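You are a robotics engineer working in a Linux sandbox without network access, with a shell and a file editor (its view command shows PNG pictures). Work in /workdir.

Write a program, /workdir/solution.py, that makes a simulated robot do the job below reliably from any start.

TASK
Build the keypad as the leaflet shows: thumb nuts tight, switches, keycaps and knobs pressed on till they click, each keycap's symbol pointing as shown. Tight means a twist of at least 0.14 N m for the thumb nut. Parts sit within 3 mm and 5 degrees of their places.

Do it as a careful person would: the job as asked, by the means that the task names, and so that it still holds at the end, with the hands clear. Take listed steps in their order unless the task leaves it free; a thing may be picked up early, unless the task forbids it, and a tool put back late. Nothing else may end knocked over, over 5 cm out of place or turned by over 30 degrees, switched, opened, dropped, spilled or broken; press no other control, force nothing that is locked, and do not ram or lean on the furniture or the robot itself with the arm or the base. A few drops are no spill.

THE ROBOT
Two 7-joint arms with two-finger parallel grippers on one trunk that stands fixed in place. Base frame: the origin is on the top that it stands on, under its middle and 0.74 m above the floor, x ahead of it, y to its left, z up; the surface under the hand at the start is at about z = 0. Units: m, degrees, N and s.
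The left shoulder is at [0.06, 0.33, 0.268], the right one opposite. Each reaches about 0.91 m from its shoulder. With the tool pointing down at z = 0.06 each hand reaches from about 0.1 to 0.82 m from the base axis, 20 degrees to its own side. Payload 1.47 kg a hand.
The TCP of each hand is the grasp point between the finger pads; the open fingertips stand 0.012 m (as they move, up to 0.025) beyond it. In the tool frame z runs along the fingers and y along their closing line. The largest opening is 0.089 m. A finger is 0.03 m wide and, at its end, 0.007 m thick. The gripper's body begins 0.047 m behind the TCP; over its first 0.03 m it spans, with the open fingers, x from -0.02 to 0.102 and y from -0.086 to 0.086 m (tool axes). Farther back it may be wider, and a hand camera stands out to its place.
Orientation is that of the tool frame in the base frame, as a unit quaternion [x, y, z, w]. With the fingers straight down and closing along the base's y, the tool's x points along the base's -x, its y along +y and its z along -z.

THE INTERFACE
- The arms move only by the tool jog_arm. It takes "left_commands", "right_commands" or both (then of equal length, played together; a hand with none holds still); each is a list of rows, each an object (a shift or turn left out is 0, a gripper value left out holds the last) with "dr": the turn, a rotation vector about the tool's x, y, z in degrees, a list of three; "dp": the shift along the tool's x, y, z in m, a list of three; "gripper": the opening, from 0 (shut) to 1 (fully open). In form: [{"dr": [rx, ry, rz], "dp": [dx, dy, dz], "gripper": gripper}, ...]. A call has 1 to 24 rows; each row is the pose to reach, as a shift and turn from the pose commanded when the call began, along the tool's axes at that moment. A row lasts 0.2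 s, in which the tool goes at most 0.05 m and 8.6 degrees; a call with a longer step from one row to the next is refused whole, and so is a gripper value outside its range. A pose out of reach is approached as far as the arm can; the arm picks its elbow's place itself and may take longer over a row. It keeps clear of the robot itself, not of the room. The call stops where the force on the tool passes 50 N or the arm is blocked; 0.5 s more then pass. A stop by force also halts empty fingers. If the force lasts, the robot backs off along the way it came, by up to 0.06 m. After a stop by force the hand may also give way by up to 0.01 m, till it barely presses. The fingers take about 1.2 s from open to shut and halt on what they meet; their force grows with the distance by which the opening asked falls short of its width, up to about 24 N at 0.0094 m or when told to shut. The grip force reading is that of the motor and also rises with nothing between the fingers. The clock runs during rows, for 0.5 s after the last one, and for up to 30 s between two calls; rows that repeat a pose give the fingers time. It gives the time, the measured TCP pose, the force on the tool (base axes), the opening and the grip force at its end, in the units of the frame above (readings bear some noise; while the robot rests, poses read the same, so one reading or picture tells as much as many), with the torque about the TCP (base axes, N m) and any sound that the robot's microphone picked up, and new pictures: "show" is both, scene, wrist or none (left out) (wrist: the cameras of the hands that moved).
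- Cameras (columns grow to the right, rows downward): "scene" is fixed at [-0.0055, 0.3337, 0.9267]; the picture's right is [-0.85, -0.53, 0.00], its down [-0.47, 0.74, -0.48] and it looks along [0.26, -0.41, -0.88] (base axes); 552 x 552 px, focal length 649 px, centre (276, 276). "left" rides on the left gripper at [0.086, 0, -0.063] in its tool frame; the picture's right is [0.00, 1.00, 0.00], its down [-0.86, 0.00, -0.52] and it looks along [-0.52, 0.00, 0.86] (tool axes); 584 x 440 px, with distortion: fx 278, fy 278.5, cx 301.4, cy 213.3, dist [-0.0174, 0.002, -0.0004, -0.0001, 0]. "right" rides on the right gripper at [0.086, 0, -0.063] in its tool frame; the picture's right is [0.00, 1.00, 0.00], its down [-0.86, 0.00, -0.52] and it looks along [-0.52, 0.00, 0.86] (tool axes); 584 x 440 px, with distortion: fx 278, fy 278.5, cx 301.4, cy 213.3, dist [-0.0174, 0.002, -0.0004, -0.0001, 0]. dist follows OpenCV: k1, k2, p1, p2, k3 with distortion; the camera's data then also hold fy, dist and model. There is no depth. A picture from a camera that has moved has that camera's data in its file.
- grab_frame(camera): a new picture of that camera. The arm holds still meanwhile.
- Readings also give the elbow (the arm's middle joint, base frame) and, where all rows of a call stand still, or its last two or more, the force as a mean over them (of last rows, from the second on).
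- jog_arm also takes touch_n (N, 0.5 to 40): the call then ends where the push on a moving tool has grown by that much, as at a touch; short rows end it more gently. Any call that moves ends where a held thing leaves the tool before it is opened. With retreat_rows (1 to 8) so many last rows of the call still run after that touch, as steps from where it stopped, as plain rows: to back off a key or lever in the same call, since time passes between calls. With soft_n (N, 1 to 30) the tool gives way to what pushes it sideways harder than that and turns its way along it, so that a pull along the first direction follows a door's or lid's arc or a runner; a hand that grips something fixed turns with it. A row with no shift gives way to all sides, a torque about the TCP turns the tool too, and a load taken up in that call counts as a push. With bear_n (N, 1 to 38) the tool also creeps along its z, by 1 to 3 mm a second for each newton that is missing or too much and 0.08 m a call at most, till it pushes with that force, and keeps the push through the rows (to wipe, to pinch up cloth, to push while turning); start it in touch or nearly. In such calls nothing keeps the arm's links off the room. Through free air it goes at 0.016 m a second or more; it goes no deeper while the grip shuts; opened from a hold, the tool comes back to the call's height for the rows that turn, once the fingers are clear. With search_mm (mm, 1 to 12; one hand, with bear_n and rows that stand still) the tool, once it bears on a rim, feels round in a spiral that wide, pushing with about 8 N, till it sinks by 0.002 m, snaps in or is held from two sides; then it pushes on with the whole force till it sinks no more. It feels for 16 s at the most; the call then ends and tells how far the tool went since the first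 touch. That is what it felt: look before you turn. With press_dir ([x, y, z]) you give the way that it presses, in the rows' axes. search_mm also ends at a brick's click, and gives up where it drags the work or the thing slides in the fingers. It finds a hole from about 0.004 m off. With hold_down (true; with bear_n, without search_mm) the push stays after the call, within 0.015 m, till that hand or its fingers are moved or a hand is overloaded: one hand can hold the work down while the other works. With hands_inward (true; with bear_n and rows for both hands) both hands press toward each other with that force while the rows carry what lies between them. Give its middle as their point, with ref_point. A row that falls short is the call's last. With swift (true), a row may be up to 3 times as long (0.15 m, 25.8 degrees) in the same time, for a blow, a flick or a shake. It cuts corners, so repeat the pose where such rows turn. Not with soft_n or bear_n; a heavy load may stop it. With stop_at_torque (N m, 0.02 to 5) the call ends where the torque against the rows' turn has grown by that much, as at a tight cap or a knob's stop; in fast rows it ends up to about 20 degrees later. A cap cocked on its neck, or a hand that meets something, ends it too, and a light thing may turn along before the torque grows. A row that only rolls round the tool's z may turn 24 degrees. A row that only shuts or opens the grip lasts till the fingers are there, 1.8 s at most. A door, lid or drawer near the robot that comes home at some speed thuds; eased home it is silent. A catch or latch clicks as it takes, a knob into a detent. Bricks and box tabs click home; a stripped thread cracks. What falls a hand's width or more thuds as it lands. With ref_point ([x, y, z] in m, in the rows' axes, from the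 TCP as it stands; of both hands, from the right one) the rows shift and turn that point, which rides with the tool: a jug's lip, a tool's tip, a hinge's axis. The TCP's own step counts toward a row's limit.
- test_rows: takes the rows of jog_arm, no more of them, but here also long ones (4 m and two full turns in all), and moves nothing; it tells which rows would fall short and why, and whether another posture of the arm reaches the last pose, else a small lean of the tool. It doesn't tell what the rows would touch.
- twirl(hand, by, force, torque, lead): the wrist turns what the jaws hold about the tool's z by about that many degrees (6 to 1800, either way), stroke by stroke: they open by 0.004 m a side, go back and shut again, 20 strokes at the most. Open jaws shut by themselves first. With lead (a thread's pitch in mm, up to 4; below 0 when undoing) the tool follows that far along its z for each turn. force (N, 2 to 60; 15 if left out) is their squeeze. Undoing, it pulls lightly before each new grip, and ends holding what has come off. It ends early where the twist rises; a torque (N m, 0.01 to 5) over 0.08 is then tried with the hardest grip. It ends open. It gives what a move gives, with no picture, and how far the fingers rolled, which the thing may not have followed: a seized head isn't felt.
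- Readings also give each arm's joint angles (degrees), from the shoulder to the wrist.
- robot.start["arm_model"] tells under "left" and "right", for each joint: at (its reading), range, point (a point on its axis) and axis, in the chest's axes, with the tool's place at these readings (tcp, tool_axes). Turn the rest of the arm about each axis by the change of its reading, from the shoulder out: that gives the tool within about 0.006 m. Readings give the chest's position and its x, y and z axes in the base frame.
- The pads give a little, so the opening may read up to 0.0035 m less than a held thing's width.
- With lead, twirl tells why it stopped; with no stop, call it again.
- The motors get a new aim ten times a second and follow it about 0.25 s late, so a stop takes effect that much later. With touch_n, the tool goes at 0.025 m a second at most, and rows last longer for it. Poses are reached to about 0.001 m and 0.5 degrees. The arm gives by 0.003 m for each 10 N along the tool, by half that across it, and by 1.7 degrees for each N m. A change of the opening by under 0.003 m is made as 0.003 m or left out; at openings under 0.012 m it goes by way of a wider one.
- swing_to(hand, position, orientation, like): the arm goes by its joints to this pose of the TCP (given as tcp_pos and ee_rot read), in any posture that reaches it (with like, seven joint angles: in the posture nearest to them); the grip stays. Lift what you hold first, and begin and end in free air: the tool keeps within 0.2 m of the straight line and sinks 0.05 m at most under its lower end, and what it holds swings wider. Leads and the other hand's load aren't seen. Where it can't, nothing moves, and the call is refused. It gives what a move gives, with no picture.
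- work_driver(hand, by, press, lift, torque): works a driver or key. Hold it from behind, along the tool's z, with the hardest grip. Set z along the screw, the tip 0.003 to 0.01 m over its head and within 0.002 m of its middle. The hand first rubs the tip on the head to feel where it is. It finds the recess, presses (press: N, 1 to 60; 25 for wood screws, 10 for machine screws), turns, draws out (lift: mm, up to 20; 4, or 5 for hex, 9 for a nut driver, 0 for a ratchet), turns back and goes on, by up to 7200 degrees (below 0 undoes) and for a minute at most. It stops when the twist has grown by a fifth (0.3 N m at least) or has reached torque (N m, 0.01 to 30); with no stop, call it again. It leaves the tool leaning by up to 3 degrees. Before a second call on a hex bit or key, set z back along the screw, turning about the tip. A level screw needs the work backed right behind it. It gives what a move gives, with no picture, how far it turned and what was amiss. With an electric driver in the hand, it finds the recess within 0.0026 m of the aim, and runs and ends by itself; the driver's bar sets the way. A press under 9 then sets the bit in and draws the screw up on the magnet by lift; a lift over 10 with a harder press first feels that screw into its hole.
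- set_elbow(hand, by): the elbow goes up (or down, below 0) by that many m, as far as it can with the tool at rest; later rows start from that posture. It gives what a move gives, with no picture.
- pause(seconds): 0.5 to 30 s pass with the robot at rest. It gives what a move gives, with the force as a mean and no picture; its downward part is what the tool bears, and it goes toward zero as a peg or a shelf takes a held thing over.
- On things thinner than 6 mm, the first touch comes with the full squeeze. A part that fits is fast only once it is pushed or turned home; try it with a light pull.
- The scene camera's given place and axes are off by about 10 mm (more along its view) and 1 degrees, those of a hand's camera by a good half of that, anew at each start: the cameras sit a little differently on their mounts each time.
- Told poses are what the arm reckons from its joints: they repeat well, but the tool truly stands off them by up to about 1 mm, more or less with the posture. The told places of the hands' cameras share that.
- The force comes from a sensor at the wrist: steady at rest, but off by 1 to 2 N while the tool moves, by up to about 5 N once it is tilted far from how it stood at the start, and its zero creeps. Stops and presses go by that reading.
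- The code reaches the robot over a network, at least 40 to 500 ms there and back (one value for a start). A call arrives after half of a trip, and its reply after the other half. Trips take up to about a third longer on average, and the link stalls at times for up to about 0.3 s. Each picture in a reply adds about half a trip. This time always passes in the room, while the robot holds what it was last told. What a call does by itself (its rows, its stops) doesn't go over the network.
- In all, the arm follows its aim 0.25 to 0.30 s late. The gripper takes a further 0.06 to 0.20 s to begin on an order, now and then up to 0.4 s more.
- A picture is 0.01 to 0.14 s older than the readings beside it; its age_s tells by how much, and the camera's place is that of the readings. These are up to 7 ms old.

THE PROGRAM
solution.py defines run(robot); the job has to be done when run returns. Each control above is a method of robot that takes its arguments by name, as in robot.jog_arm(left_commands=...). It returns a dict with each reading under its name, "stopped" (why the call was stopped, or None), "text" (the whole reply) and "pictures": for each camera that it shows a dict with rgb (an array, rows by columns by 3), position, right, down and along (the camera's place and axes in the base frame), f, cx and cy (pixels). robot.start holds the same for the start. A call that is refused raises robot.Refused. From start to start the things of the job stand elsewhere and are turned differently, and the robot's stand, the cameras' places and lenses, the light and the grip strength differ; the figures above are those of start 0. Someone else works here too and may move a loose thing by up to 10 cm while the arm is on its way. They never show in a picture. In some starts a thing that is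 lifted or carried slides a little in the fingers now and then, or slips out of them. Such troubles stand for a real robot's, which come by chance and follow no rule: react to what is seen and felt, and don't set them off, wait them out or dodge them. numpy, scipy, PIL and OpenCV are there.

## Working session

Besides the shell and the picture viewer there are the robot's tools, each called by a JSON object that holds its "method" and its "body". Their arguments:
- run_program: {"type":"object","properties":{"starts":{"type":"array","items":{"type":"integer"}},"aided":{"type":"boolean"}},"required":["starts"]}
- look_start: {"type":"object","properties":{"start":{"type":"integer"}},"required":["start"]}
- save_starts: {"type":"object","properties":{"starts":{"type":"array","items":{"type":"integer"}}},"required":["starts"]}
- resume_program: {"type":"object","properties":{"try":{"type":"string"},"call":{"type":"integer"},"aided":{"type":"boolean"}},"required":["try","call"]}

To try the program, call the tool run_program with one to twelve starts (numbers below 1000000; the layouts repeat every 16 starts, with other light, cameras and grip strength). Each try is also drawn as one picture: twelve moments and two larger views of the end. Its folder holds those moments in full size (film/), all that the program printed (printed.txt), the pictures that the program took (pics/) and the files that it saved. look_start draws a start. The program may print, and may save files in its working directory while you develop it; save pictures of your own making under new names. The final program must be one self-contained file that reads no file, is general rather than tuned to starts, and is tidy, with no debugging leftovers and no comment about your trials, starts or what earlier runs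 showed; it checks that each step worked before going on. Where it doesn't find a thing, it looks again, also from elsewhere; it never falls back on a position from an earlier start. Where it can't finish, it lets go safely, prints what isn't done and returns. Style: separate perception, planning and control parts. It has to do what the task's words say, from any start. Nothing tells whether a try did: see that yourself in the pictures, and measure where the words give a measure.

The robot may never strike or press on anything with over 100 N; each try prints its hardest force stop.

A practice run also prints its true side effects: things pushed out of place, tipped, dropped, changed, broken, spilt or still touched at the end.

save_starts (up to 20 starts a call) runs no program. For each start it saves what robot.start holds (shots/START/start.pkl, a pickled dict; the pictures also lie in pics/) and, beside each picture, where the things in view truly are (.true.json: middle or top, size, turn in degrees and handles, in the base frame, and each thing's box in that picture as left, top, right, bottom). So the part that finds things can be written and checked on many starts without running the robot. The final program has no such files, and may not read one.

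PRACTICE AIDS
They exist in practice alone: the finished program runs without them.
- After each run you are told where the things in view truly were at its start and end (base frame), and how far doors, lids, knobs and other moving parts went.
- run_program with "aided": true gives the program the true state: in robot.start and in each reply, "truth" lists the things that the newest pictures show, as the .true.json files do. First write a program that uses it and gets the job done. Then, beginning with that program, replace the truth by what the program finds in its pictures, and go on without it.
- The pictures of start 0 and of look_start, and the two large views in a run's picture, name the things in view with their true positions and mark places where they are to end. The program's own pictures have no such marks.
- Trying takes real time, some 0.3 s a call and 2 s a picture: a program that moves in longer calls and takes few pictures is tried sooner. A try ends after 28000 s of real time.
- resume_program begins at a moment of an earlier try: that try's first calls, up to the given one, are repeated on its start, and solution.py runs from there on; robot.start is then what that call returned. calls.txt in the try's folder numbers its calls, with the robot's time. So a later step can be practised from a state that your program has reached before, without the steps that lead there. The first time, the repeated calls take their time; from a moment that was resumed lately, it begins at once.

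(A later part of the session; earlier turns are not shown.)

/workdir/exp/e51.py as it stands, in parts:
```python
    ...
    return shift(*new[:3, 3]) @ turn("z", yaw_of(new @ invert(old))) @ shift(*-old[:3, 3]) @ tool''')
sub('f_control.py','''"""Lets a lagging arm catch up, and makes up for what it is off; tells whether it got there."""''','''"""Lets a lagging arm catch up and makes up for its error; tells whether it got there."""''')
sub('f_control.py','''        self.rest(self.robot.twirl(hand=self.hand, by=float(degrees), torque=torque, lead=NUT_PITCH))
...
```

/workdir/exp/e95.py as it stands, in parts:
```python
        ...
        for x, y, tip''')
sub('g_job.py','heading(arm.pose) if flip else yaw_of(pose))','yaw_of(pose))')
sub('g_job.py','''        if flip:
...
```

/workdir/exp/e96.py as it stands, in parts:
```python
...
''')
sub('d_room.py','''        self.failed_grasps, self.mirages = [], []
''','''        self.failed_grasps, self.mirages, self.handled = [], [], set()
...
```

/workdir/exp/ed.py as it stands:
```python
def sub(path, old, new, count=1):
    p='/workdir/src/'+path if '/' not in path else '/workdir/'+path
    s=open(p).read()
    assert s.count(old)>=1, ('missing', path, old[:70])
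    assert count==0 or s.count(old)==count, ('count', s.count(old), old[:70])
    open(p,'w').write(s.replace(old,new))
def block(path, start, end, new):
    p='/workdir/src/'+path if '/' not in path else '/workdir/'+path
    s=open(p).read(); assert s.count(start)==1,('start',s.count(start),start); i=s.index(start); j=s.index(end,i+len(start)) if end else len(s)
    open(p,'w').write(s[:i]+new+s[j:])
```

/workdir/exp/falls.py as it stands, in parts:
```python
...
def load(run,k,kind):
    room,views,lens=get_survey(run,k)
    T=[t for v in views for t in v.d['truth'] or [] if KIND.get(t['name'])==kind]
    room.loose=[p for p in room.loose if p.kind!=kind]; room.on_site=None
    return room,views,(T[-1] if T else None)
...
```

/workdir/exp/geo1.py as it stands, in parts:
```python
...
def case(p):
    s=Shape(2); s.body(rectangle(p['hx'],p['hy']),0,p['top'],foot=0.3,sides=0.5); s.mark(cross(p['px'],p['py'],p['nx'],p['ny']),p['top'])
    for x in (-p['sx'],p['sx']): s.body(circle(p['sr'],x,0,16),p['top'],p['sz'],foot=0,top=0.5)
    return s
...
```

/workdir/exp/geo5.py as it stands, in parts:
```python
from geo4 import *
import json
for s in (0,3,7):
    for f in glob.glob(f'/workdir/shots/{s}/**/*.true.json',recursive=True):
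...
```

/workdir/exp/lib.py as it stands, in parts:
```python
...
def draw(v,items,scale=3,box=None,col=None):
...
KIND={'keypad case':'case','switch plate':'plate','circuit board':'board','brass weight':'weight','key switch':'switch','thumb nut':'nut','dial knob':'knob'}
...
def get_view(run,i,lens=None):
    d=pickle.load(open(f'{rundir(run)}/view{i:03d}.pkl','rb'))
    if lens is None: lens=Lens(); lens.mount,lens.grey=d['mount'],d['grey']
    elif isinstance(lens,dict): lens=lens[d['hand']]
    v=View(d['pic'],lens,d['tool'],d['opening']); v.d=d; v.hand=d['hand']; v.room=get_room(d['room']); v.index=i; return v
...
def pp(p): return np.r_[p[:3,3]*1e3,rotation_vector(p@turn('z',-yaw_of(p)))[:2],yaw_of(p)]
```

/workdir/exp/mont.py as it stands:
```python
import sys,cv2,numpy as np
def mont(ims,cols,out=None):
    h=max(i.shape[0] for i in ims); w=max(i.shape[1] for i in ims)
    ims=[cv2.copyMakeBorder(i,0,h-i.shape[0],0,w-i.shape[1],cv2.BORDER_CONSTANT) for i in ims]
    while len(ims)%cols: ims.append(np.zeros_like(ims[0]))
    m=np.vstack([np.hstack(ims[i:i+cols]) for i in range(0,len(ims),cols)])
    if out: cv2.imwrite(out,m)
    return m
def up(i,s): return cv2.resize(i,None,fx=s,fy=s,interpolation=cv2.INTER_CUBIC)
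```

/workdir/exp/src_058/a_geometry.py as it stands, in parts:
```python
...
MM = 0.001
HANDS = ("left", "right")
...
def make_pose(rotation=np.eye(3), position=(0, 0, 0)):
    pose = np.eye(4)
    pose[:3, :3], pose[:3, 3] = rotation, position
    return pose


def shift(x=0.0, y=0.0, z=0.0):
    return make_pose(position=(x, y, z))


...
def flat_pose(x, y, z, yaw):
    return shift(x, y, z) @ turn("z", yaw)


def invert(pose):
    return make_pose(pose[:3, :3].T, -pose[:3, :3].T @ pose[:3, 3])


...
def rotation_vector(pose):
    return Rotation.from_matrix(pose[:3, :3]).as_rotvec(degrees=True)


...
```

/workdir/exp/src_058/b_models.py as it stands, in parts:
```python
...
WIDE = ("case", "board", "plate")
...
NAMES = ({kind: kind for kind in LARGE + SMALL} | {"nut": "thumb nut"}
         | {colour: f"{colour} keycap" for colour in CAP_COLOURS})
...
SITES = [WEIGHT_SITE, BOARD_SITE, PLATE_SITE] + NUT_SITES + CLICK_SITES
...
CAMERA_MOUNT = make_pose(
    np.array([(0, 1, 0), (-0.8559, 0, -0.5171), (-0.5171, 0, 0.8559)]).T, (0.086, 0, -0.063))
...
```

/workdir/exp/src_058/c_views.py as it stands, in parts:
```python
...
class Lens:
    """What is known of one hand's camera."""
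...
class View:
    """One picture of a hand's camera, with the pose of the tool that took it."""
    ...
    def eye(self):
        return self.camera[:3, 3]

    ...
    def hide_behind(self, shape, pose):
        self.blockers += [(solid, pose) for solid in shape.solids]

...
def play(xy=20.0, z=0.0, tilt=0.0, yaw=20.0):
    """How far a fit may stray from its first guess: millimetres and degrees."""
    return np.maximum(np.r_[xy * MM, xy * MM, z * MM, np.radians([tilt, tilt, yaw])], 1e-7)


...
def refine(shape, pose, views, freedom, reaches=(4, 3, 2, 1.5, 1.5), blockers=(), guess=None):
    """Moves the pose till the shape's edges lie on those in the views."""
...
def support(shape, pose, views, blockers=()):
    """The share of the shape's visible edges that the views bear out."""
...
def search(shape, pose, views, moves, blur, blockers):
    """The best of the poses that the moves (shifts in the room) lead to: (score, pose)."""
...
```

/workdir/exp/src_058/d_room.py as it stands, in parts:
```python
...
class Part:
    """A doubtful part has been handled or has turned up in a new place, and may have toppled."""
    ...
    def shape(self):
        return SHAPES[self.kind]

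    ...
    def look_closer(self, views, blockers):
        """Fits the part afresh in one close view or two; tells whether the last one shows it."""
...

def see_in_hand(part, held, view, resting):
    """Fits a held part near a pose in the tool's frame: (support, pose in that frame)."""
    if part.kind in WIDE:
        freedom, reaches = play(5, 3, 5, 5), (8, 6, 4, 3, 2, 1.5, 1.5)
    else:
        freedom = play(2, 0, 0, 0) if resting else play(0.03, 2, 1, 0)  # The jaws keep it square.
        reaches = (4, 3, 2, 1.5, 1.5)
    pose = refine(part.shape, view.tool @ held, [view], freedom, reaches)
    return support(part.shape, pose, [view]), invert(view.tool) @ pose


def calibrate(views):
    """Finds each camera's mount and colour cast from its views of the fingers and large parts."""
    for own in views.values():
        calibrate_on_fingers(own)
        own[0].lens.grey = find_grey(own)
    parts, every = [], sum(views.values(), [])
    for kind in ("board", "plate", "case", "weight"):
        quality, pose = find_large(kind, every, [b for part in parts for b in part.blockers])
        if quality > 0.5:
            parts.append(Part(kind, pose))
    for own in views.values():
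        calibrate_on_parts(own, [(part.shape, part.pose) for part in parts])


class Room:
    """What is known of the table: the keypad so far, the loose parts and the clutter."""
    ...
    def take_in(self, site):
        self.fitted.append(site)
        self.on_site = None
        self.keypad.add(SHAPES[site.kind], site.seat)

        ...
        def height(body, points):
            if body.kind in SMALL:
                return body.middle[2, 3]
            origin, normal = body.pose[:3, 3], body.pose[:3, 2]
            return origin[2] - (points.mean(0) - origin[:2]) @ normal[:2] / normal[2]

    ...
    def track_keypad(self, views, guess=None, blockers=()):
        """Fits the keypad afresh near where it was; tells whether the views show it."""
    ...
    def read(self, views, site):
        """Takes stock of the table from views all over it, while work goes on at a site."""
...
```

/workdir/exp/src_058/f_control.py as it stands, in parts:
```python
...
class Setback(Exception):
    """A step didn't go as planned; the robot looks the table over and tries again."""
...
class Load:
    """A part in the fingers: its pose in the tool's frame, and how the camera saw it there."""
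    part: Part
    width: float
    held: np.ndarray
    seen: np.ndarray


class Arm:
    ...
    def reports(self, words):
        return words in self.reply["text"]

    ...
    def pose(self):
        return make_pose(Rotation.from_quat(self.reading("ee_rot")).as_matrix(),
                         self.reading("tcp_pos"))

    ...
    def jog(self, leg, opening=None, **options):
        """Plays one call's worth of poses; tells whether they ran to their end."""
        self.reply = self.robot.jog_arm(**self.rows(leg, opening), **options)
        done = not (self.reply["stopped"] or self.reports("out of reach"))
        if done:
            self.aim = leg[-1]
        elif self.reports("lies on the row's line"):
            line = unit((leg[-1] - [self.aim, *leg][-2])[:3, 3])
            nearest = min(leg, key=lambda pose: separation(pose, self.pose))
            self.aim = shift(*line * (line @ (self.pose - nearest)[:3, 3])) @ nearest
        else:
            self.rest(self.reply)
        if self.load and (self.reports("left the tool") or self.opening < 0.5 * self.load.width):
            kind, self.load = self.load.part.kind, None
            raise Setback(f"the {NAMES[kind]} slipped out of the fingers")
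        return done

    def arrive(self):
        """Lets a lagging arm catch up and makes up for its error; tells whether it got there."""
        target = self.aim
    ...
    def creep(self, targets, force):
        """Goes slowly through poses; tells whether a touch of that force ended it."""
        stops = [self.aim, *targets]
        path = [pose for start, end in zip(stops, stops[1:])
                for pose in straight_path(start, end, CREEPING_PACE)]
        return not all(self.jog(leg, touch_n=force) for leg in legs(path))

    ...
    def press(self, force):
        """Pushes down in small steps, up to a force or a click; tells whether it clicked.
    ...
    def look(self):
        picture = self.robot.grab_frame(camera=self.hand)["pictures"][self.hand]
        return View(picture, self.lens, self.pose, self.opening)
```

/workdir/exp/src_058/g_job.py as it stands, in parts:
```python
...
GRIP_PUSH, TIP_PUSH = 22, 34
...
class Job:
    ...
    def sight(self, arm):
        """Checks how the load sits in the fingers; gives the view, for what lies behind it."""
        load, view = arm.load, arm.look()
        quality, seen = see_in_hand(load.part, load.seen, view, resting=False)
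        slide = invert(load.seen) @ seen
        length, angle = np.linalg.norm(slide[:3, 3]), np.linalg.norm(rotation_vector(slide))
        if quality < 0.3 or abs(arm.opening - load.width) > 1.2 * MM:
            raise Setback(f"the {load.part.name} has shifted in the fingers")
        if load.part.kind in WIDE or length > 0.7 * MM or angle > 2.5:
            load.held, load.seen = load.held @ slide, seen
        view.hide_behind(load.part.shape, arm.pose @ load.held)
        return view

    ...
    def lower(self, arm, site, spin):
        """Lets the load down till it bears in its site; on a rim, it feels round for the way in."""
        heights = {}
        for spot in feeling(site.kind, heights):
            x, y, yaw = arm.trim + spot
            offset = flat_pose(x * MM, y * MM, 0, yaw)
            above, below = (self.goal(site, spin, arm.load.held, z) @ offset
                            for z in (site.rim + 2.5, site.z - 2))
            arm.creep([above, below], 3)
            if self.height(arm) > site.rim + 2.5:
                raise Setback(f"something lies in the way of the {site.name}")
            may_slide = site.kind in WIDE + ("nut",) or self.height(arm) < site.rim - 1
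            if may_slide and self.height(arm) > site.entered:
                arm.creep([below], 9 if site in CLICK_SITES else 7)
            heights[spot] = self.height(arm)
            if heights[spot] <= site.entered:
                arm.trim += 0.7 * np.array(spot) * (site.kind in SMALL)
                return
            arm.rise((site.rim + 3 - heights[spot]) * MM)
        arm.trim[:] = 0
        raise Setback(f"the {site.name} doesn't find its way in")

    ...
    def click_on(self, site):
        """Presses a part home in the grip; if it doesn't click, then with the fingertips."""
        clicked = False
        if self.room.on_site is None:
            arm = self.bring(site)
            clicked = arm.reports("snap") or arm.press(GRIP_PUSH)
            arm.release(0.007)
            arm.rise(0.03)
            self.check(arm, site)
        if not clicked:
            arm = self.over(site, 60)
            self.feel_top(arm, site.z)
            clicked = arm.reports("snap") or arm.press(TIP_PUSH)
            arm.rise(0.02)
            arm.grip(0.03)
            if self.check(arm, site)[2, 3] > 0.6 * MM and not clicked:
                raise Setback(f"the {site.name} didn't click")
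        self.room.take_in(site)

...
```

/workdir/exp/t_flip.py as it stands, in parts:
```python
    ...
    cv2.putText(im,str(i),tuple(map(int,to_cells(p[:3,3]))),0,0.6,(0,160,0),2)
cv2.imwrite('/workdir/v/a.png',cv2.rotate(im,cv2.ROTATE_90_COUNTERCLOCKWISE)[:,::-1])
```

```bash
cd /workdir && cat > exp/pics.py <<'EOF'
"""pics.py run t0 t1 [cols] [scale]: montage of the program's pictures between two robot times."""
import sys,glob,os,cv2,numpy as np
from mont import *
run=sys.argv[1]; t0,t1=map(float,sys.argv[2:4]); cols=int(sys.argv[4]) if len(sys.argv)>4 else 4; s=float(sys.argv[5]) if len(sys.argv)>5 else 0.6
calls=[l.split() for l in open(f'/workdir/runs/{run}/calls.txt')]
grabs=[(int(c[0]),float(c[1])) for c in calls if c[3]=='grab_frame']
P=sorted((p for p in glob.glob(f'/workdir/runs/{run}/pics/*.png') if not os.path.basename(p).startswith('000')),key=lambda p:int(os.path.basename(p).split('_')[0]))
print(len(grabs),len(P))
ims=[]
for (n,t),p in zip(grabs,P):
    if t0<=t<=t1:
        im=cv2.resize(cv2.imread(p),None,fx=s,fy=s,interpolation=cv2.INTER_AREA); cv2.putText(im,f'{n} {t:.0f}s {os.path.basename(p)[:-4]}',(4,16),0,0.5,(0,255,255),1); ims.append(im)
mont(ims,cols,'/workdir/v/a.png')
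EOF
awk '$2>1020 && $2<1135 {printf "%s:%s:%s ", $1,$2,substr($4,1,4)}' runs/058_start2006/calls.txt; cd exp; python3 pics.py 058_start2006 1040 1150 4 0.6
```

```text
558:1022.5:jog_ 559:1023.3:jog_ 560:1023.4:grab 561:1025.7:jog_ 562:1026.9:jog_ 563:1028.1:jog_ 564:1029.3:jog_ 565:1030.3:jog_ 566:1031.3:jog_ 567:1032.1:jog_ 568:1032.2:grab 569:1033.9:jog_ 570:1034.0:test 571:1034.3:test 572:1039.7:jog_ 573:1040.5:jog_ 574:1040.6:grab 575:1042.5:jog_ 576:1046.2:jog_ 577:1046.3:grab 578:1048.7:jog_ 579:1050.0:jog_ 580:1050.1:grab 581:1051.2:jog_ 582:1051.4:test 583:1052.8:jog_ 584:1053.7:jog_ 585:1053.8:grab 586:1055.8:jog_ 587:1057.0:jog_ 588:1058.2:jog_ 589:1059.5:jog_ 590:1060.4:jog_ 591:1061.6:jog_ 592:1062.4:jog_ 593:1062.5:grab 594:1064.3:jog_ 595:1064.4:test 596:1064.7:test 597:1066.6:jog_ 598:1066.7:grab 599:1067.8:jog_ 600:1070.8:jog_ 601:1070.8:grab 602:1073.2:jog_ 603:1074.6:jog_ 604:1074.6:grab 605:1075.7:jog_ 606:1076.1:test 607:1077.7:jog_ 608:1078.5:jog_ 609:1078.6:grab 610:1080.7:jog_ 611:1081.5:jog_ 612:1082.8:jog_ 613:1083.6:jog_ 614:1084.8:jog_ 615:1085.6:jog_ 616:1086.9:jog_ 617:1087.7:jog_ 618:1089.1:jog_ 619:1089.8:jog_ 620:1091.1:jog_ 621:1091.9:jog_ 622:1093.1:jog_ 623:1093.9:jog_ 624:1095.2:jog_ 625:1096.0:jog_ 626:1097.3:jog_ 627:1098.1:jog_ 628:1099.4:jog_ 629:1100.2:jog_ 630:1101.8:jog_ 631:1102.5:jog_ 632:1104.1:jog_ 633:1104.9:jog_ 634:1106.3:jog_ 635:1107.1:jog_ 636:1108.7:jog_ 637:1109.5:jog_ 638:1111.0:jog_ 639:1111.8:jog_ 640:1113.2:jog_ 641:1114.0:jog_ 642:1115.4:jog_ 643:1116.2:jog_ 644:1118.0:jog_ 645:1118.8:jog_ 646:1120.2:jog_ 647:1121.0:jog_ 648:1122.6:jog_ 649:1123.4:jog_ 650:1124.9:jog_ 651:1125.7:jog_ 652:1127.1:jog_ 653:1128.0:jog_ 654:1129.4:jog_ 655:1130.2:jog_ 656:1131.0:jog_ 657:1133.9:test 295 295
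```

View /workdir/v/a.png

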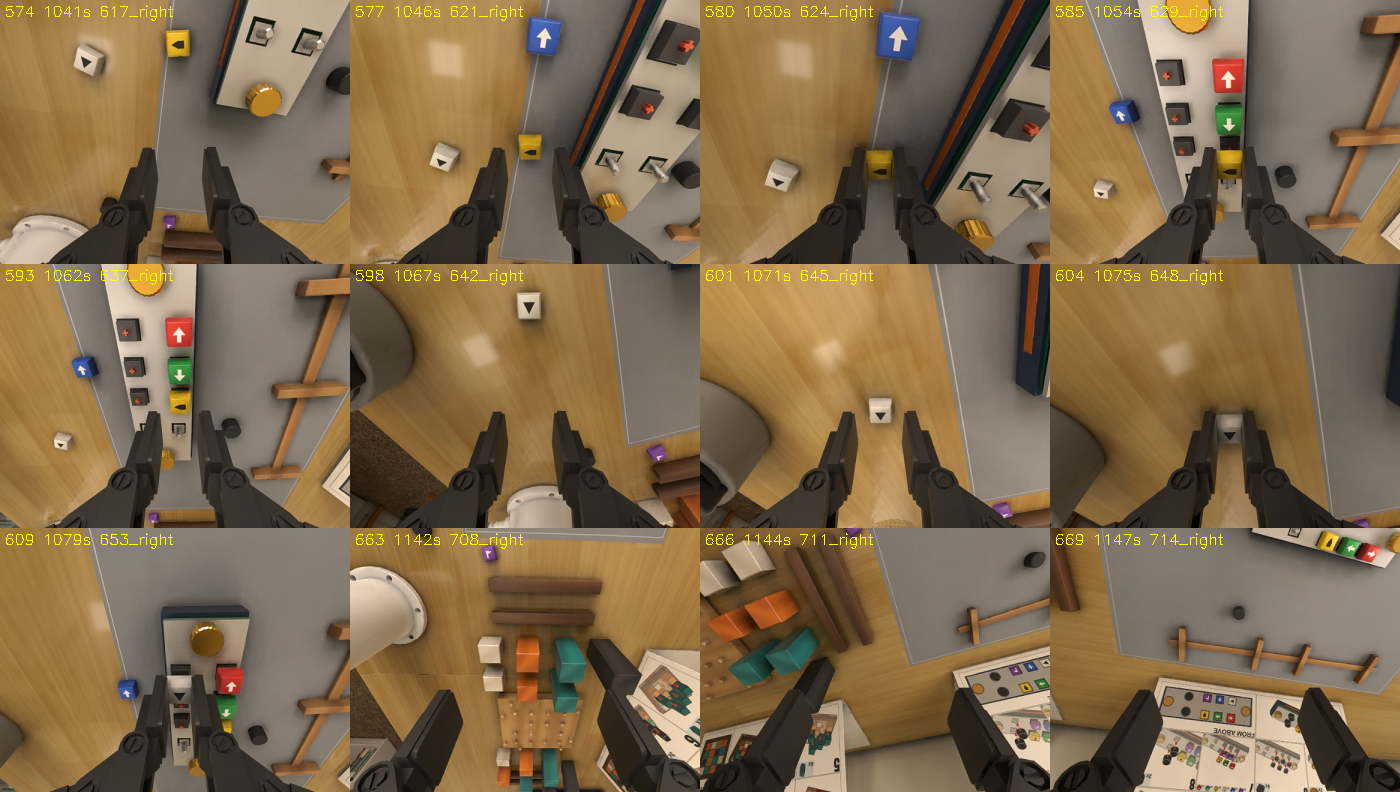

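```bash
cd /workdir/exp; python3 pics.py 058_start2006 1150 1280 5 0.48
```

```text
295 295
```

View /workdir/v/a.png

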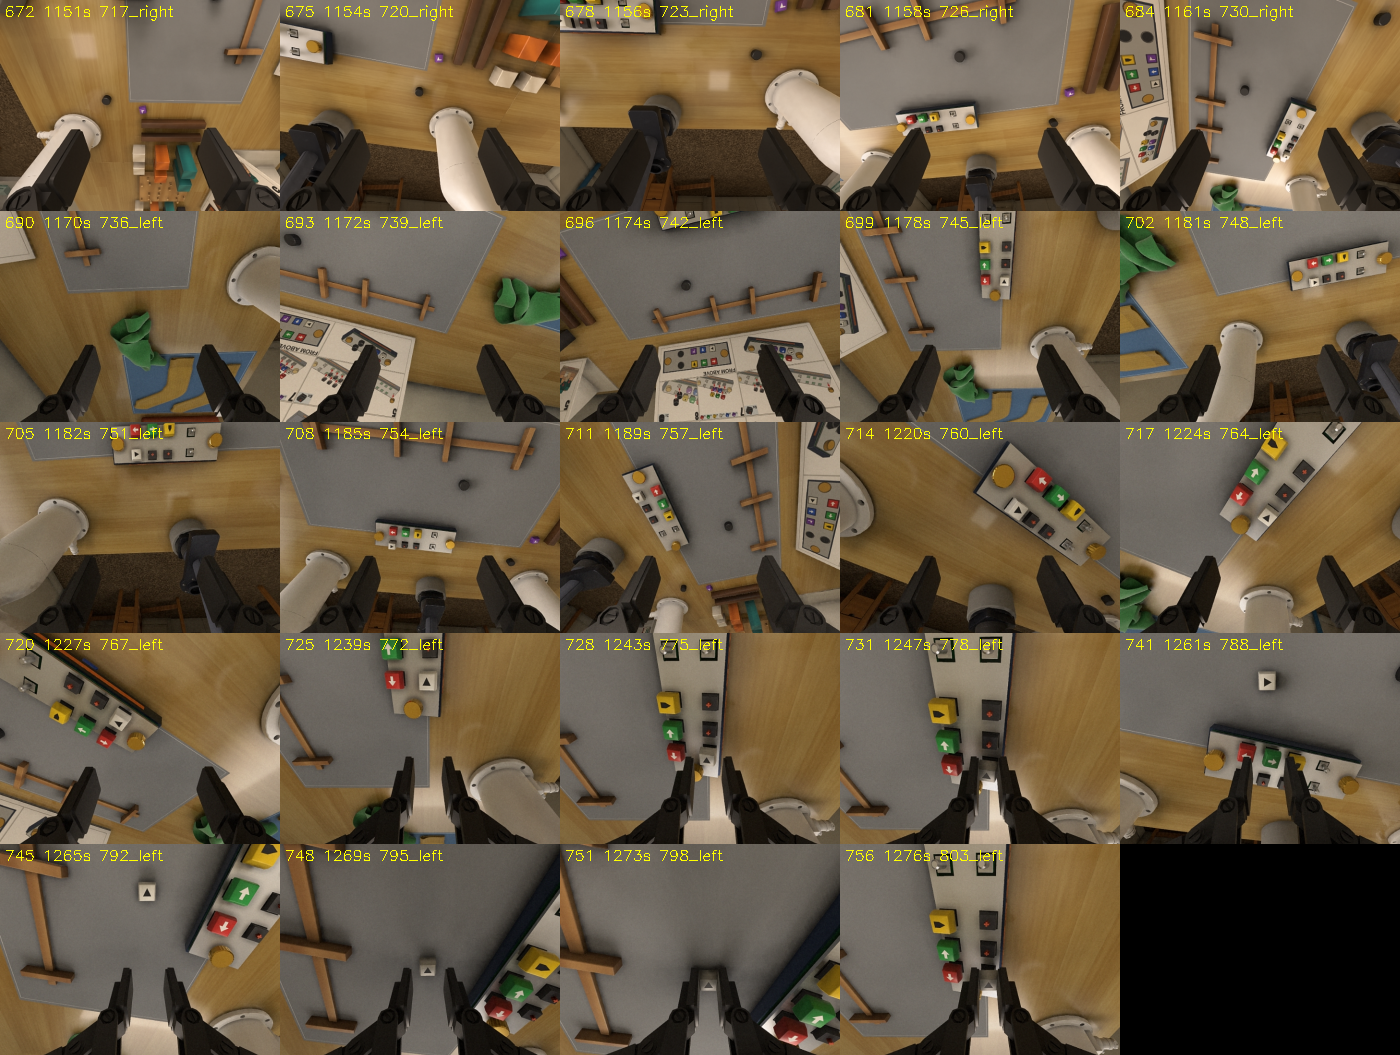

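```bash
cd /workdir/exp; cat ../runs/058_start2006/pics/653_right.json | head -c 900; echo; cat > plain.py <<'EOF'
"""Views of a plain run, calibrated as the program did."""
from lib import *
import os,json
def plain_views(run):
    calls=[l.split() for l in open(f'/workdir/runs/{run}/calls.txt')]
    grabs=[(int(c[0]),float(c[1])) for c in calls if c[3]=='grab_frame']
    P=sorted((p for p in glob.glob(f'/workdir/runs/{run}/pics/*.png') if not os.path.basename(p).startswith('000')),key=lambda p:int(os.path.basename(p).split('_')[0]))
    lens={h:Lens() for h in HANDS}; files=dict(zip([g[0] for g in grabs],P))
    def get(n,opening=0.0887):
        p=files[n]; d=json.load(open(p[:-4]+'.json')); d['rgb']=cv2.imread(p)[:,:,::-1]; h=p[:-4].split('_')[-1]
        R=Rotation.from_matrix(np.array([d['right'],d['down'],d['along']]).T).as_matrix()
        v=View(d,lens[h],make_pose(R,d['position'])@invert(CAMERA_MOUNT),opening); v.hand=h; return v
    first=[get(n) for n,_ in grabs[:16]]
    calibrate({h:[v for v in first if v.hand==h] for h in HANDS})
    return get,[g[0] for g in grabs],lens
EOF
cat > t_2006.py <<'EOF'
from plain import *
get,G,lens=plain_views('058_start2006')
room=Room(); room.case=Part('case',flat_pose(0.283,0.049,0,-91))
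for s in SITES[:14]: room.take_in(s)
v=get(593,0.025); print(room.track_keypad([v]),pp(room.case.pose)); v=get(593,0.025); print(room.track_keypad([v]),pp(room.case.pose))
p=Part('white',flat_pose(0.148,-0.035,0,-110)); V=[get(598,0.032)]; print(p.look_closer(V,[]),pp(p.pose)); V.append(get(601,0.032)); print(p.look_closer(V,[]),pp(p.pose))
v1=get(604,0.0175); held=invert(v1.tool)@p.pose; q,seen=see_in_hand(p,held,v1,True); print('rest',q,held[:3,3]*1e3,seen[:3,3]*1e3)
v2=get(609,0.0175); q,seen2=see_in_hand(p,seen,v2,False); print('air',q,seen2[:3,3]*1e3,rotation_vector(invert(seen)@seen2))
print('tool over site',pp(invert(room.case.pose@SITES[14].seat)@v2.tool@held))
v2.hide_behind(p.shape,v2.tool@held); print(room.track_keypad([v2]),pp(room.case.pose))
print('tool over site',pp(invert(room.case.pose@SITES[14].seat)@v2.tool@held))
v2=get(609,0.0175)
mont([draw(v1,[(p.shape,v1.tool@seen)],6,(600,600)),draw(v2,[(p.shape,v2.tool@seen2)],6,(600,600)),draw(v2,[(room.keypad,room.case.pose)],2,(600,600))],3,'/workdir/v/a.png')
EOF
python3 t_2006.py
```

```text
{"position": [0.2663, 0.1862, 0.1358], "right": [0.9998, -0.0209, -0.0024], "down": [-0.0167, -0.8566, 0.5156], "along": [-0.0129, -0.5155, -0.8568], "f": 278.0, "cx": 301.4, "cy": 213.3, "fy": 278.5, "dist": [-0.0174, 0.002, -0.0004, -0.0001, 0], "model": "radial", "age_s": 0.036}
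True [281.86  48.24  -0.43   0.    -0.   -90.97]
True [281.86  48.24  -0.43   0.    -0.   -90.97]
True [ 148.85  -34.97   -0.01    0.     -0.   -110.44]
True [ 148.71  -34.96   -0.02   -0.     -0.   -110.44]
rest 0.7379308669989159 [ 0.34  0.21 27.59] [ 0.08 -0.1  27.58]
air 0.3838575484988476 [ 0.08 -0.11 27.06] [ 1.69 -0.98  0.  ]
tool over site [-0.17 -0.24 12.   -0.37  0.28 -0.29]
True [281.97  48.24  -0.45   0.    -0.   -90.92]
tool over site [-0.18 -0.31 12.02 -0.37  0.28 -0.33]
```

View /workdir/v/a.png

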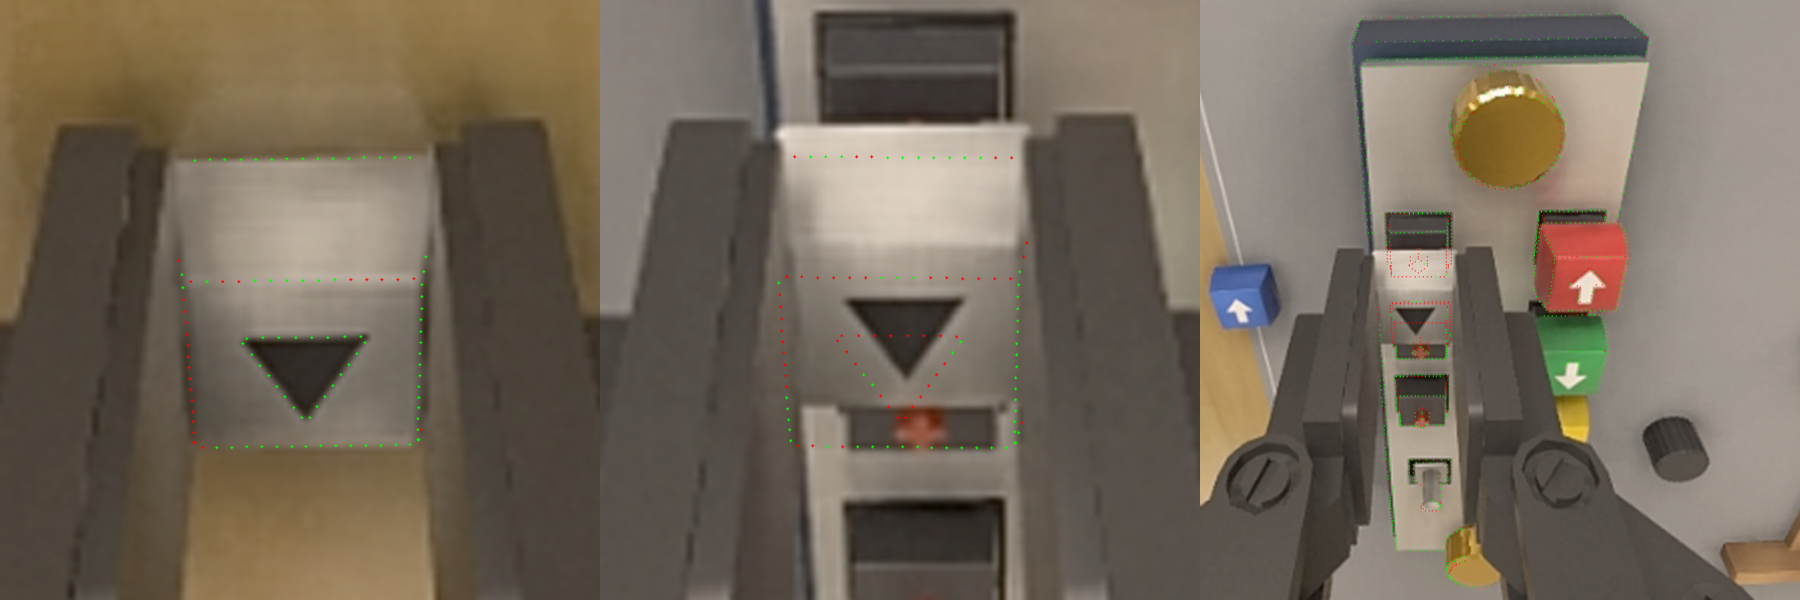

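```bash
cd /workdir/runs; echo "pressed:"; cat 0[34]*/log.txt | grep -o "PRESSED [0-9]* [A-Za-z]*" | sort | uniq -c; echo "sounds:"; cat 0[345]*/log.txt | grep -o "heard: [^']*" | sed 's/[0-9.]\+/N/g' | sort | uniq -c | sort -rn | head; echo "snap in creep:"; cat 0[34]*/log.txt | grep "snap" | grep -c touch_n;  cat 0[34]*/log.txt | grep "snap" | grep touch_n | cut -c1-200 | head -8; python3 - <<'EOF'
import glob,re,numpy as np
rows=[]
for f in sorted(glob.glob('/workdir/runs/0[34]*/log.txt')):
    last=None
    for l in open(f):
        m=re.search(r'v(\d+)\]\s+inhand (\w+) (rest|air) sup ([\d.]+) d\(tool\) \[(.*?)\]',l)
        if m:
            if m[3]=='rest': last=float(m[4])
            elif m[2] not in('board','plate'): rows.append((f.split('/')[-2],int(m[1]),m[2],last,float(m[4]),[float(x) for x in m[5].split()][2]))
print(len(rows))
r=np.array([(a[3],a[4],a[5]) for a in rows])
print('ratio pct',np.percentile(r[:,1]/r[:,0],[1,2,5,10,50]).round(2))
for a in rows:
    if a[4]<0.7*a[3] or abs(a[5])>0.8: print(a)
EOF
```

```text
pressed:
      1 PRESSED 22 False
    498 PRESSED 22 True
      6 PRESSED 34 False
sounds:
    554 heard: snap
      2 heard: thud
snap in creep:
18
[771 1745s v160]    jog_a r {'touch_n': 3} z 61.0 F [2.2, 1.4, -4.6] w 17.7 part [  4.49 -18.49  33.43  -0.24   0.08  -0.22] ['heard: snap', 'stopped in row 5 (right hand): touch']
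[546 1195s v121]    jog_a r {'touch_n': 3} z 60.7 F [-0.6, 1.9, -4.4] w 17.8 part [-52.3  -18.85  33.03   0.     0.    -0.14] ['heard: snap', 'stopped in row 5 (right hand): touch']
[566 1225s v126]    jog_a r {'touch_n': 3} z 61.6 F [0.3, 1.0, -4.1] w 17.8 part [-23.66 -18.26  33.62   0.01   0.16  -0.01] ['heard: snap', 'stopped in row 6 (right hand): touch']
[745 1390s v160]    jog_a r {'touch_n': 3} z 60.4 F [-0.5, 0.1, -3.8] w 17.5 part [-24.46 -18.21  33.44   0.11   0.    -0.03] ['heard: snap', 'stopped in row 5 (right hand): touch']
[466 1056s v101]    jog_a l {'touch_n': 3} z 56.6 F [0.3, 2.0, -5.6] w 13.3 part [ 2.49 16.51 24.66  0.16 -0.    0.05] ['heard: snap', 'stopped in row 4 (left hand): touch']
[628 1086s v140]    jog_a l {'touch_n': 7} z 54.1 F [1.2, -1.6, -5.5] w 13.7 part [  3.29 -18.21  21.72   0.    -0.    89.74] ['heard: snap', 'stopped in row 2 (left hand): touch']
[790 1282s v169]    jog_a r {'touch_n': 3} z 61.3 F [0.1, 2.3, -4.3] w 17.7 part [-23.89 -18.94  33.54  -0.01  -0.16   0.18] ['heard: snap', 'stopped in row 5 (right hand): touch']
[742 1297s v167]    jog_a r {'touch_n': 3} z 60.8 F [0.1, 2.3, -5.1] w 17.6 part [-51.91 -18.48  34.29  -0.16  -0.01   0.22] ['heard: snap', 'stopped in row 4 (right hand): touch']
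766
ratio pct [0.73 0.76 0.84 0.89 1.05]
('033_start5', 38, 'weight', 0.84, 0.85, 1.42)
('038_start6', 28, 'weight', 0.62, 0.77, 1.01)
('039_start21', 38, 'weight', 0.85, 0.87, 1.0)
('039_start23', 155, 'yellow', 0.68, 0.39, -0.25)
('039_start26', 19, 'weight', 0.91, 0.59, 0.14)
('039_start26', 139, 'purple', 0.69, 0.55, 2.71)
('040_start31', 134, 'green', 0.73, 0.65, 1.65)
('042_start50', 251, 'white', 0.8, 0.22, -0.2)
('042_start51', 134, 'yellow', 0.52, 0.37, -1.11)
('042_start52', 89, 'switch', 0.52, 0.36, -0.41)
('042_start53', 98, 'switch', 0.51, 0.33, -0.84)
('042_start54', 22, 'weight', 0.78, 0.43, -0.01)
```

```bash
cd /workdir/exp; cat > t_slide.py <<'EOF'
from lib import *
import re,os
from multiprocessing import Pool
rows=[]
for f in sorted(glob.glob('/workdir/runs/0[345]*/log.txt')):
    last=None
    for l in open(f):
        m=re.search(r'v(\d+)\]\s+inhand (\w+) (rest|air) sup ([\d.]+) d\(tool\) \[(.*?)\]',l)
        if m:
            if m[3]=='rest': last=float(m[4])
            elif os.path.exists(os.path.dirname(f)+'/view%03d.pkl'%int(m[1])): rows.append((f.split('/')[-2],int(m[1]),m[2],last,float(m[4])))
def work(a):
    cv2.setNumThreads(1)
    try: v=get_view(a[0],a[1])
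    except Exception as e: return None
    kind,held,seen=v.d['load']; p=Part(kind,np.eye(4)); out=[]
    for s in (0,2,4,6,8):
        q,h=see_in_hand(p,shift(z=s*MM)@seen,v,False); out.append((q,(h-seen)[2,3]*1e3,np.linalg.norm(rotation_vector(h@invert(seen)))))
    T=[t for t in v.d['truth'] or [] if KIND.get(t['name'],t['name'].split()[0])==kind]
    mid=(v.tool@held@p.shape.middle)[:3,3]
    tr=min(((np.array(t['centre'])-mid)*1e3 for t in T),key=np.linalg.norm) if T else np.full(3,np.nan)
    return a,np.array(out),tr
with Pool(4) as P: R=[r for r in P.map(work,rows,16) if r]
pickle.dump(R,open('slide.pkl','wb'))
print(len(R))
for a,o,tr in R:
    b=o[:,0].argmax()
    if abs(o[b,1]-o[0,1])>0.6 and o[b,0]>o[0,0]-0.02 or abs(o[0,1])>1.5 or o[0,0]<0.65*a[3]: print(a,'zero',o[0],'best',o[b],'true',tr)
EOF
nproc; time python3 t_slide.py
```

```text
2
945
('033_start15', 19, 'weight', 0.61, 0.66) zero [0.6  0.07 1.22] best [0.67 1.91 1.5 ] true [ 0.4  -0.48  0.83]
('033_start5', 38, 'weight', 0.84, 0.85) zero [0.84 1.43 0.73] best [0.88 2.19 1.54] true [ 0.54 -0.05 -1.27]
('036_start15', 64, 'weight', 0.85, 0.84) zero [ 0.77 -0.23  0.64] best [0.85 0.45 1.17] true [-0.45  0.93  0.78]
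('036_start15', 65, 'weight', 0.85, 0.86) zero [ 0.77 -0.19  0.69] best [0.88 0.53 1.15] true [0.09 1.79 0.68]
('036_start6', 29, 'weight', 0.86, 0.76) zero [ 0.61 -0.01  0.58] best [0.71 1.93 2.22] true [ 0.03 -0.61  0.89]
('036_start6', 30, 'weight', 0.86, 0.75) zero [ 0.64 -0.01  0.55] best [0.69 1.84 2.  ] true [-0.78 -0.31  0.59]
('036_start6', 31, 'weight', 0.86, 0.77) zero [ 0.6  -0.02  0.43] best [0.76 2.13 2.5 ] true [-0.64 -0.69  0.47]
('036_start6', 32, 'weight', 0.86, 0.75) zero [ 0.6  -0.04  0.59] best [0.71 1.98 2.35] true [-0.17 -0.35  0.89]
('036_start6', 33, 'weight', 0.86, 0.76) zero [ 0.59 -0.05  0.55] best [0.69 2.14 2.44] true [-0.03 -1.07  0.28]
('036_start6', 34, 'weight', 0.86, 0.78) zero [ 0.61 -0.05  0.62] best [0.63 1.72 1.52] true [ 0.07 -0.63  1.17]
('038_start0', 25, 'weight', 0.69, 0.62) zero [ 0.66 -0.14  0.76] best [0.68 2.72 3.08] true [-0.05 -0.35  0.61]
('039_start21', 38, 'weight', 0.85, 0.87) zero [0.88 1.   0.97] best [0.94 1.74 0.48] true [ 0.59 -0.35 -1.28]
('039_start22', 134, 'switch', 0.57, 0.63) zero [ 0.61 -0.1   0.31] best [0.62 0.54 0.99] true [-0.12 -0.22  0.19]
('039_start23', 101, 'switch', 0.64, 0.48) zero [ 0.47 -0.5   1.53] best [0.8  2.03 0.21] true [-0.43 -0.77 -1.81]
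('039_start23', 155, 'yellow', 0.68, 0.39) zero [ 0.39 -0.25  0.9 ] best [0.73 4.11 0.3 ] true [ 0.39  0.1  -3.89]
('039_start26', 139, 'purple', 0.69, 0.55) zero [0.67 2.75 1.46] best [0.74 2.92 0.62] true [nan nan nan]
('039_start32', 22, 'weight', 0.64, 0.58) zero [ 0.57 -0.47  0.54] best [0.67 1.41 1.6 ] true [-0.65 -0.17  0.55]
('040_start31', 134, 'green', 0.73, 0.65) zero [0.65 1.65 1.43] best [0.66 1.7  1.49] true [-0.64 -0.49 -0.99]
('042_start49', 19, 'weight', 0.83, 0.66) zero [0.66 0.09 0.44] best [0.72 2.08 1.69] true [-0.3  -0.93 -0.02]
('042_start49', 24, 'board', 0.94, 0.94) zero [0.94 2.11 2.74] best [0.94 2.12 2.74] true [-0.86 -0.86 -1.8 ]
('042_start50', 251, 'white', 0.8, 0.22) zero [ 0.22 -0.2   0.92] best [0.82 4.97 0.56] true [-1.07  0.95 -5.09]
('042_start51', 134, 'yellow', 0.52, 0.37) zero [ 0.37 -1.11  0.68] best [0.72 4.09 0.24] true [-0.24 -0.24 -4.01]
('042_start53', 98, 'switch', 0.51, 0.33) zero [ 0.33 -0.84  0.69] best [0.4  8.87 1.83] true [ 0.39  0.24 -0.  ]
('042_start54', 22, 'weight', 0.78, 0.43) zero [ 0.43 -0.01  0.4 ] best [0.46 0.03 0.6 ] true [ 0.21 -0.51  0.1 ]
('042_start54', 48, 'board', 0.92, 0.95) zero [0.95 2.52 3.22] best [0.95 2.52 3.2 ] true [ 0.57 -0.42 -1.82]
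('046_start57', 98, 'switch', 0.46, 0.51) zero [ 0.51 -0.21  0.9 ] best [0.64 0.89 1.82] true [-0.12  0.1   0.29]
('046_start59', 38, 'weight', 0.53, 0.54) zero [ 0.54 -0.    0.78] best [0.57 1.93 1.71] true [ 0.02 -0.58  0.14]
('046_start63', 19, 'weight', 0.71, 0.64) zero [ 0.64 -0.11  1.03] best [0.66 1.88 1.5 ] true [0.3  0.21 0.41]
('051_start65', 19, 'weight', 0.68, 0.52) zero [ 0.52 -0.31  0.87] best [0.64 2.61 2.74] true [0.09 0.61 0.39]
('051_start67', 19, 'weight', 0.56, 0.7) zero [ 0.7  -0.38  1.22] best [0.71 1.31 2.08] true [-0.69 -0.83  0.35]
('051_start68', 19, 'weight', 0.77, 0.83) zero [0.83 2.02 0.58] best [0.83 2.04 0.58] true [ 0.44 -0.23 -2.5 ]
('051_start68', 23, 'board', 0.93, 0.93) zero [0.93 3.58 4.55] best [0.93 3.58 4.55] true [ 0.65 -0.29 -3.53]
('052_start65', 19, 'weight', 0.73, 0.65) zero [ 0.65 -0.2   0.86] best [0.66 2.88 3.16] true [-0.14 -0.29  0.27]
('052_start65', 23, 'board', 0.9, 0.89) zero [0.89 2.04 2.84] best [0.89 2.04 2.84] true [ 0.3   0.39 -1.24]
('052_start73', 19, 'weight', 0.61, 0.65) zero [ 0.65 -0.24  0.59] best [0.68 2.72 2.48] true [ 0.23  0.49 -0.36]
('053_start64', 38, 'weight', 0.79, 0.65) zero [ 0.65 -0.09  0.25] best [0.73 2.28 2.83] true [ 0.59 -0.39 -0.41]
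('053_start78', 19, 'weight', 0.77, 0.6) zero [ 0.6  -0.14  0.77] best [0.61 2.23 1.89] true [ 0.1  -0.69  0.31]
('057_start79', 42, 'weight', 0.59, 0.6) zero [ 0.6  -0.34  0.52] best [0.61 1.28 1.13] true [-1.26  0.43  0.81]
real	0m44.701s
user	1m22.896s
sys	0m3.737s
```

```bash
cd /workdir/exp; cat > p2.py <<'EOF'
from ed import *
block('d_room.py','def see_in_hand(','def calibrate(views)','''def see_in_hand(part, held, view, resting):
    """Fits a held part near a pose in the tool's frame: (support, pose in that frame).

    Once lifted it may have slid toward the fingertips, but that has to fit clearly better.
    """
    if part.kind in WIDE:
        freedom, reaches = play(5, 3, 5, 5), (8, 6, 4, 3, 2, 1.5, 1.5)
    else:
        freedom = play(2, 0, 0, 0) if resting else play(0.03, 2, 1, 0)  # The jaws keep it square.
        reaches = (4, 3, 2, 1.5, 1.5)
    fits = []
    for slide in (0,) if resting else (0, 2, 4, 6, 8):
        pose = refine(part.shape, view.tool @ shift(z=slide * MM) @ held, [view], freedom, reaches)
        quality = support(part.shape, pose, [view]) - 0.18 * (slide > 0)
        fits.append((quality, invert(view.tool) @ pose))
    return max(fits, key=by_score)


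''')
sub('f_control.py','''    """A part in the fingers: its pose in the tool's frame, and how the camera saw it there."""
    part: Part
    width: float
    held: np.ndarray
    seen: np.ndarray
''','''    """A part in the fingers: its pose in the tool's frame, how the camera saw it there, and
    whether it has been heard to click home."""
    part: Part
    width: float
    held: np.ndarray
    seen: np.ndarray
    clicked: bool = False
''')
sub('f_control.py','''            raise Setback(f"the {NAMES[kind]} slipped out of the fingers")
        return done
''','''            raise Setback(f"the {NAMES[kind]} slipped out of the fingers")
        if self.load and self.reports("snap"):
            self.load.clicked = True
        return done
''')
sub('g_job.py','''        if quality < 0.3 or abs(arm.opening - load.width) > 1.2 * MM:
            raise Setback(f"the {load.part.name} has shifted in the fingers")
        if load.part.kind in WIDE or length > 0.7 * MM or angle > 2.5:
            load.held, load.seen = load.held @ slide, seen
''','''        if quality >= 0.3 and (load.part.kind in WIDE or length > 0.7 * MM or angle > 2.5):
            load.held, load.seen = load.held @ slide, seen
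        if quality < 0.3 or abs(arm.opening - load.width) > 1.2 * MM:
            raise Setback(f"the {load.part.name} has shifted in the fingers")
''')
sub('g_job.py','''            arm.creep([above, below], 3)
            if self.height(arm) > site.rim + 2.5:
''','''            arm.creep([above, below], 3)
            if arm.load.clicked:
                return
            if self.height(arm) > site.rim + 2.5:
''')
sub('g_job.py','''            if heights[spot] <= site.entered:
''','''            if arm.load.clicked or heights[spot] <= site.entered:
''')
sub('g_job.py','''            clicked = arm.reports("snap") or arm.press(GRIP_PUSH)''','''            clicked = arm.load.clicked or arm.press(GRIP_PUSH)''')
EOF
python3 p2.py; python3 pics.py 058_start2007 60 620 6 0.4; awk '$4=="grab_frame"' ../runs/058_start2007/calls.txt | wc -l
```

```text
225 225
225
```

View /workdir/runs/058_start2007/film.png

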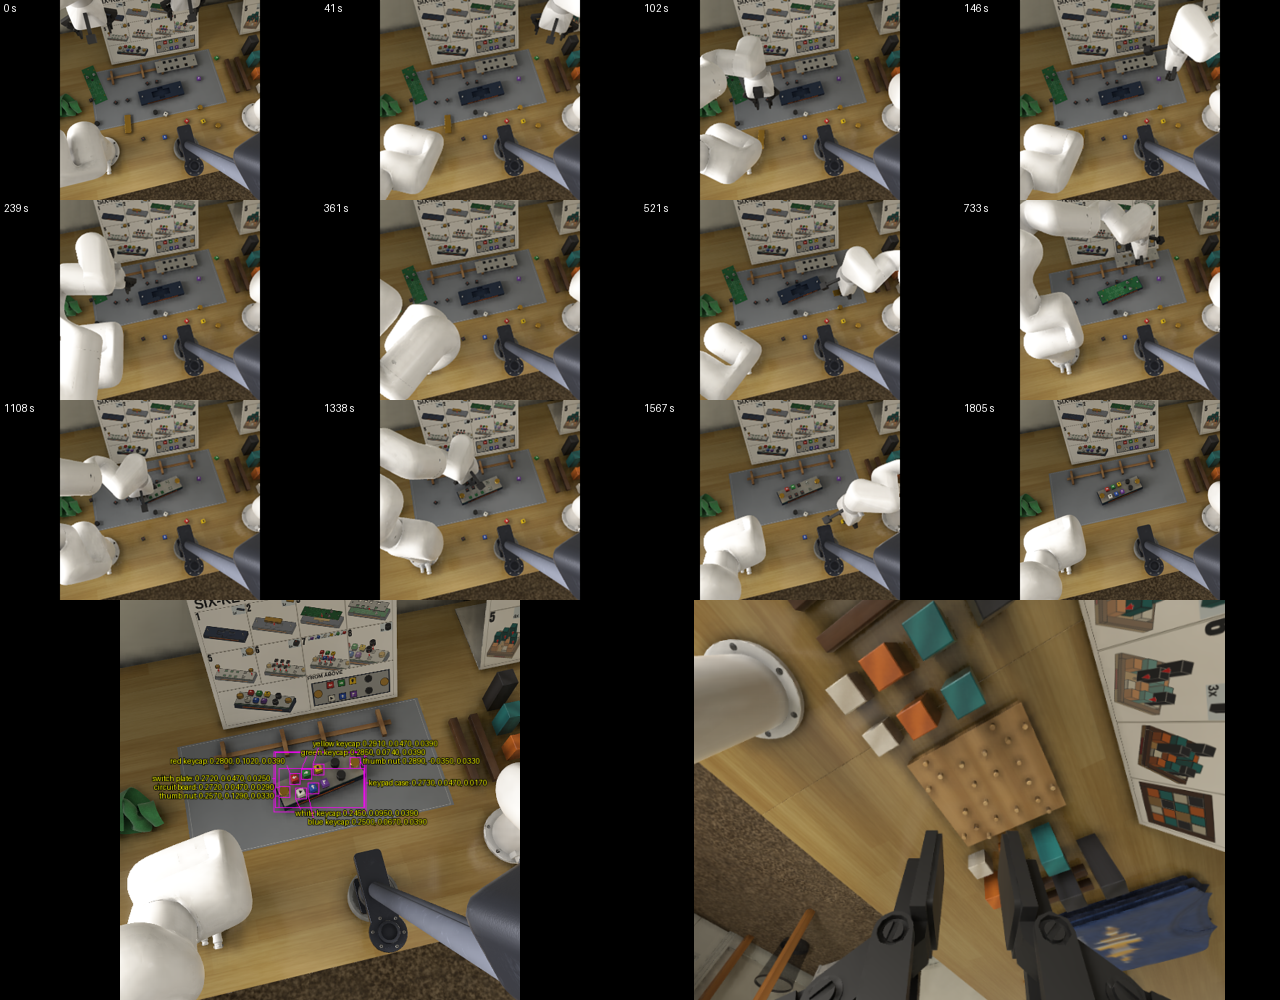

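```bash
cd /workdir/exp; python3 - <<'EOF'
s=open('pics.py').read()
s=s.replace("    if t0<=t<=t1:","    import json\n    if t0<=t<=t1 and (len(sys.argv)<=6 or json.load(open(p[:-4]+'.json'))['position'][2]<float(sys.argv[6])):")
open('pics.py','w').write(s)
EOF
python3 pics.py 058_start2007 60 620 4 0.6 0.26
```

```text
225 225
```

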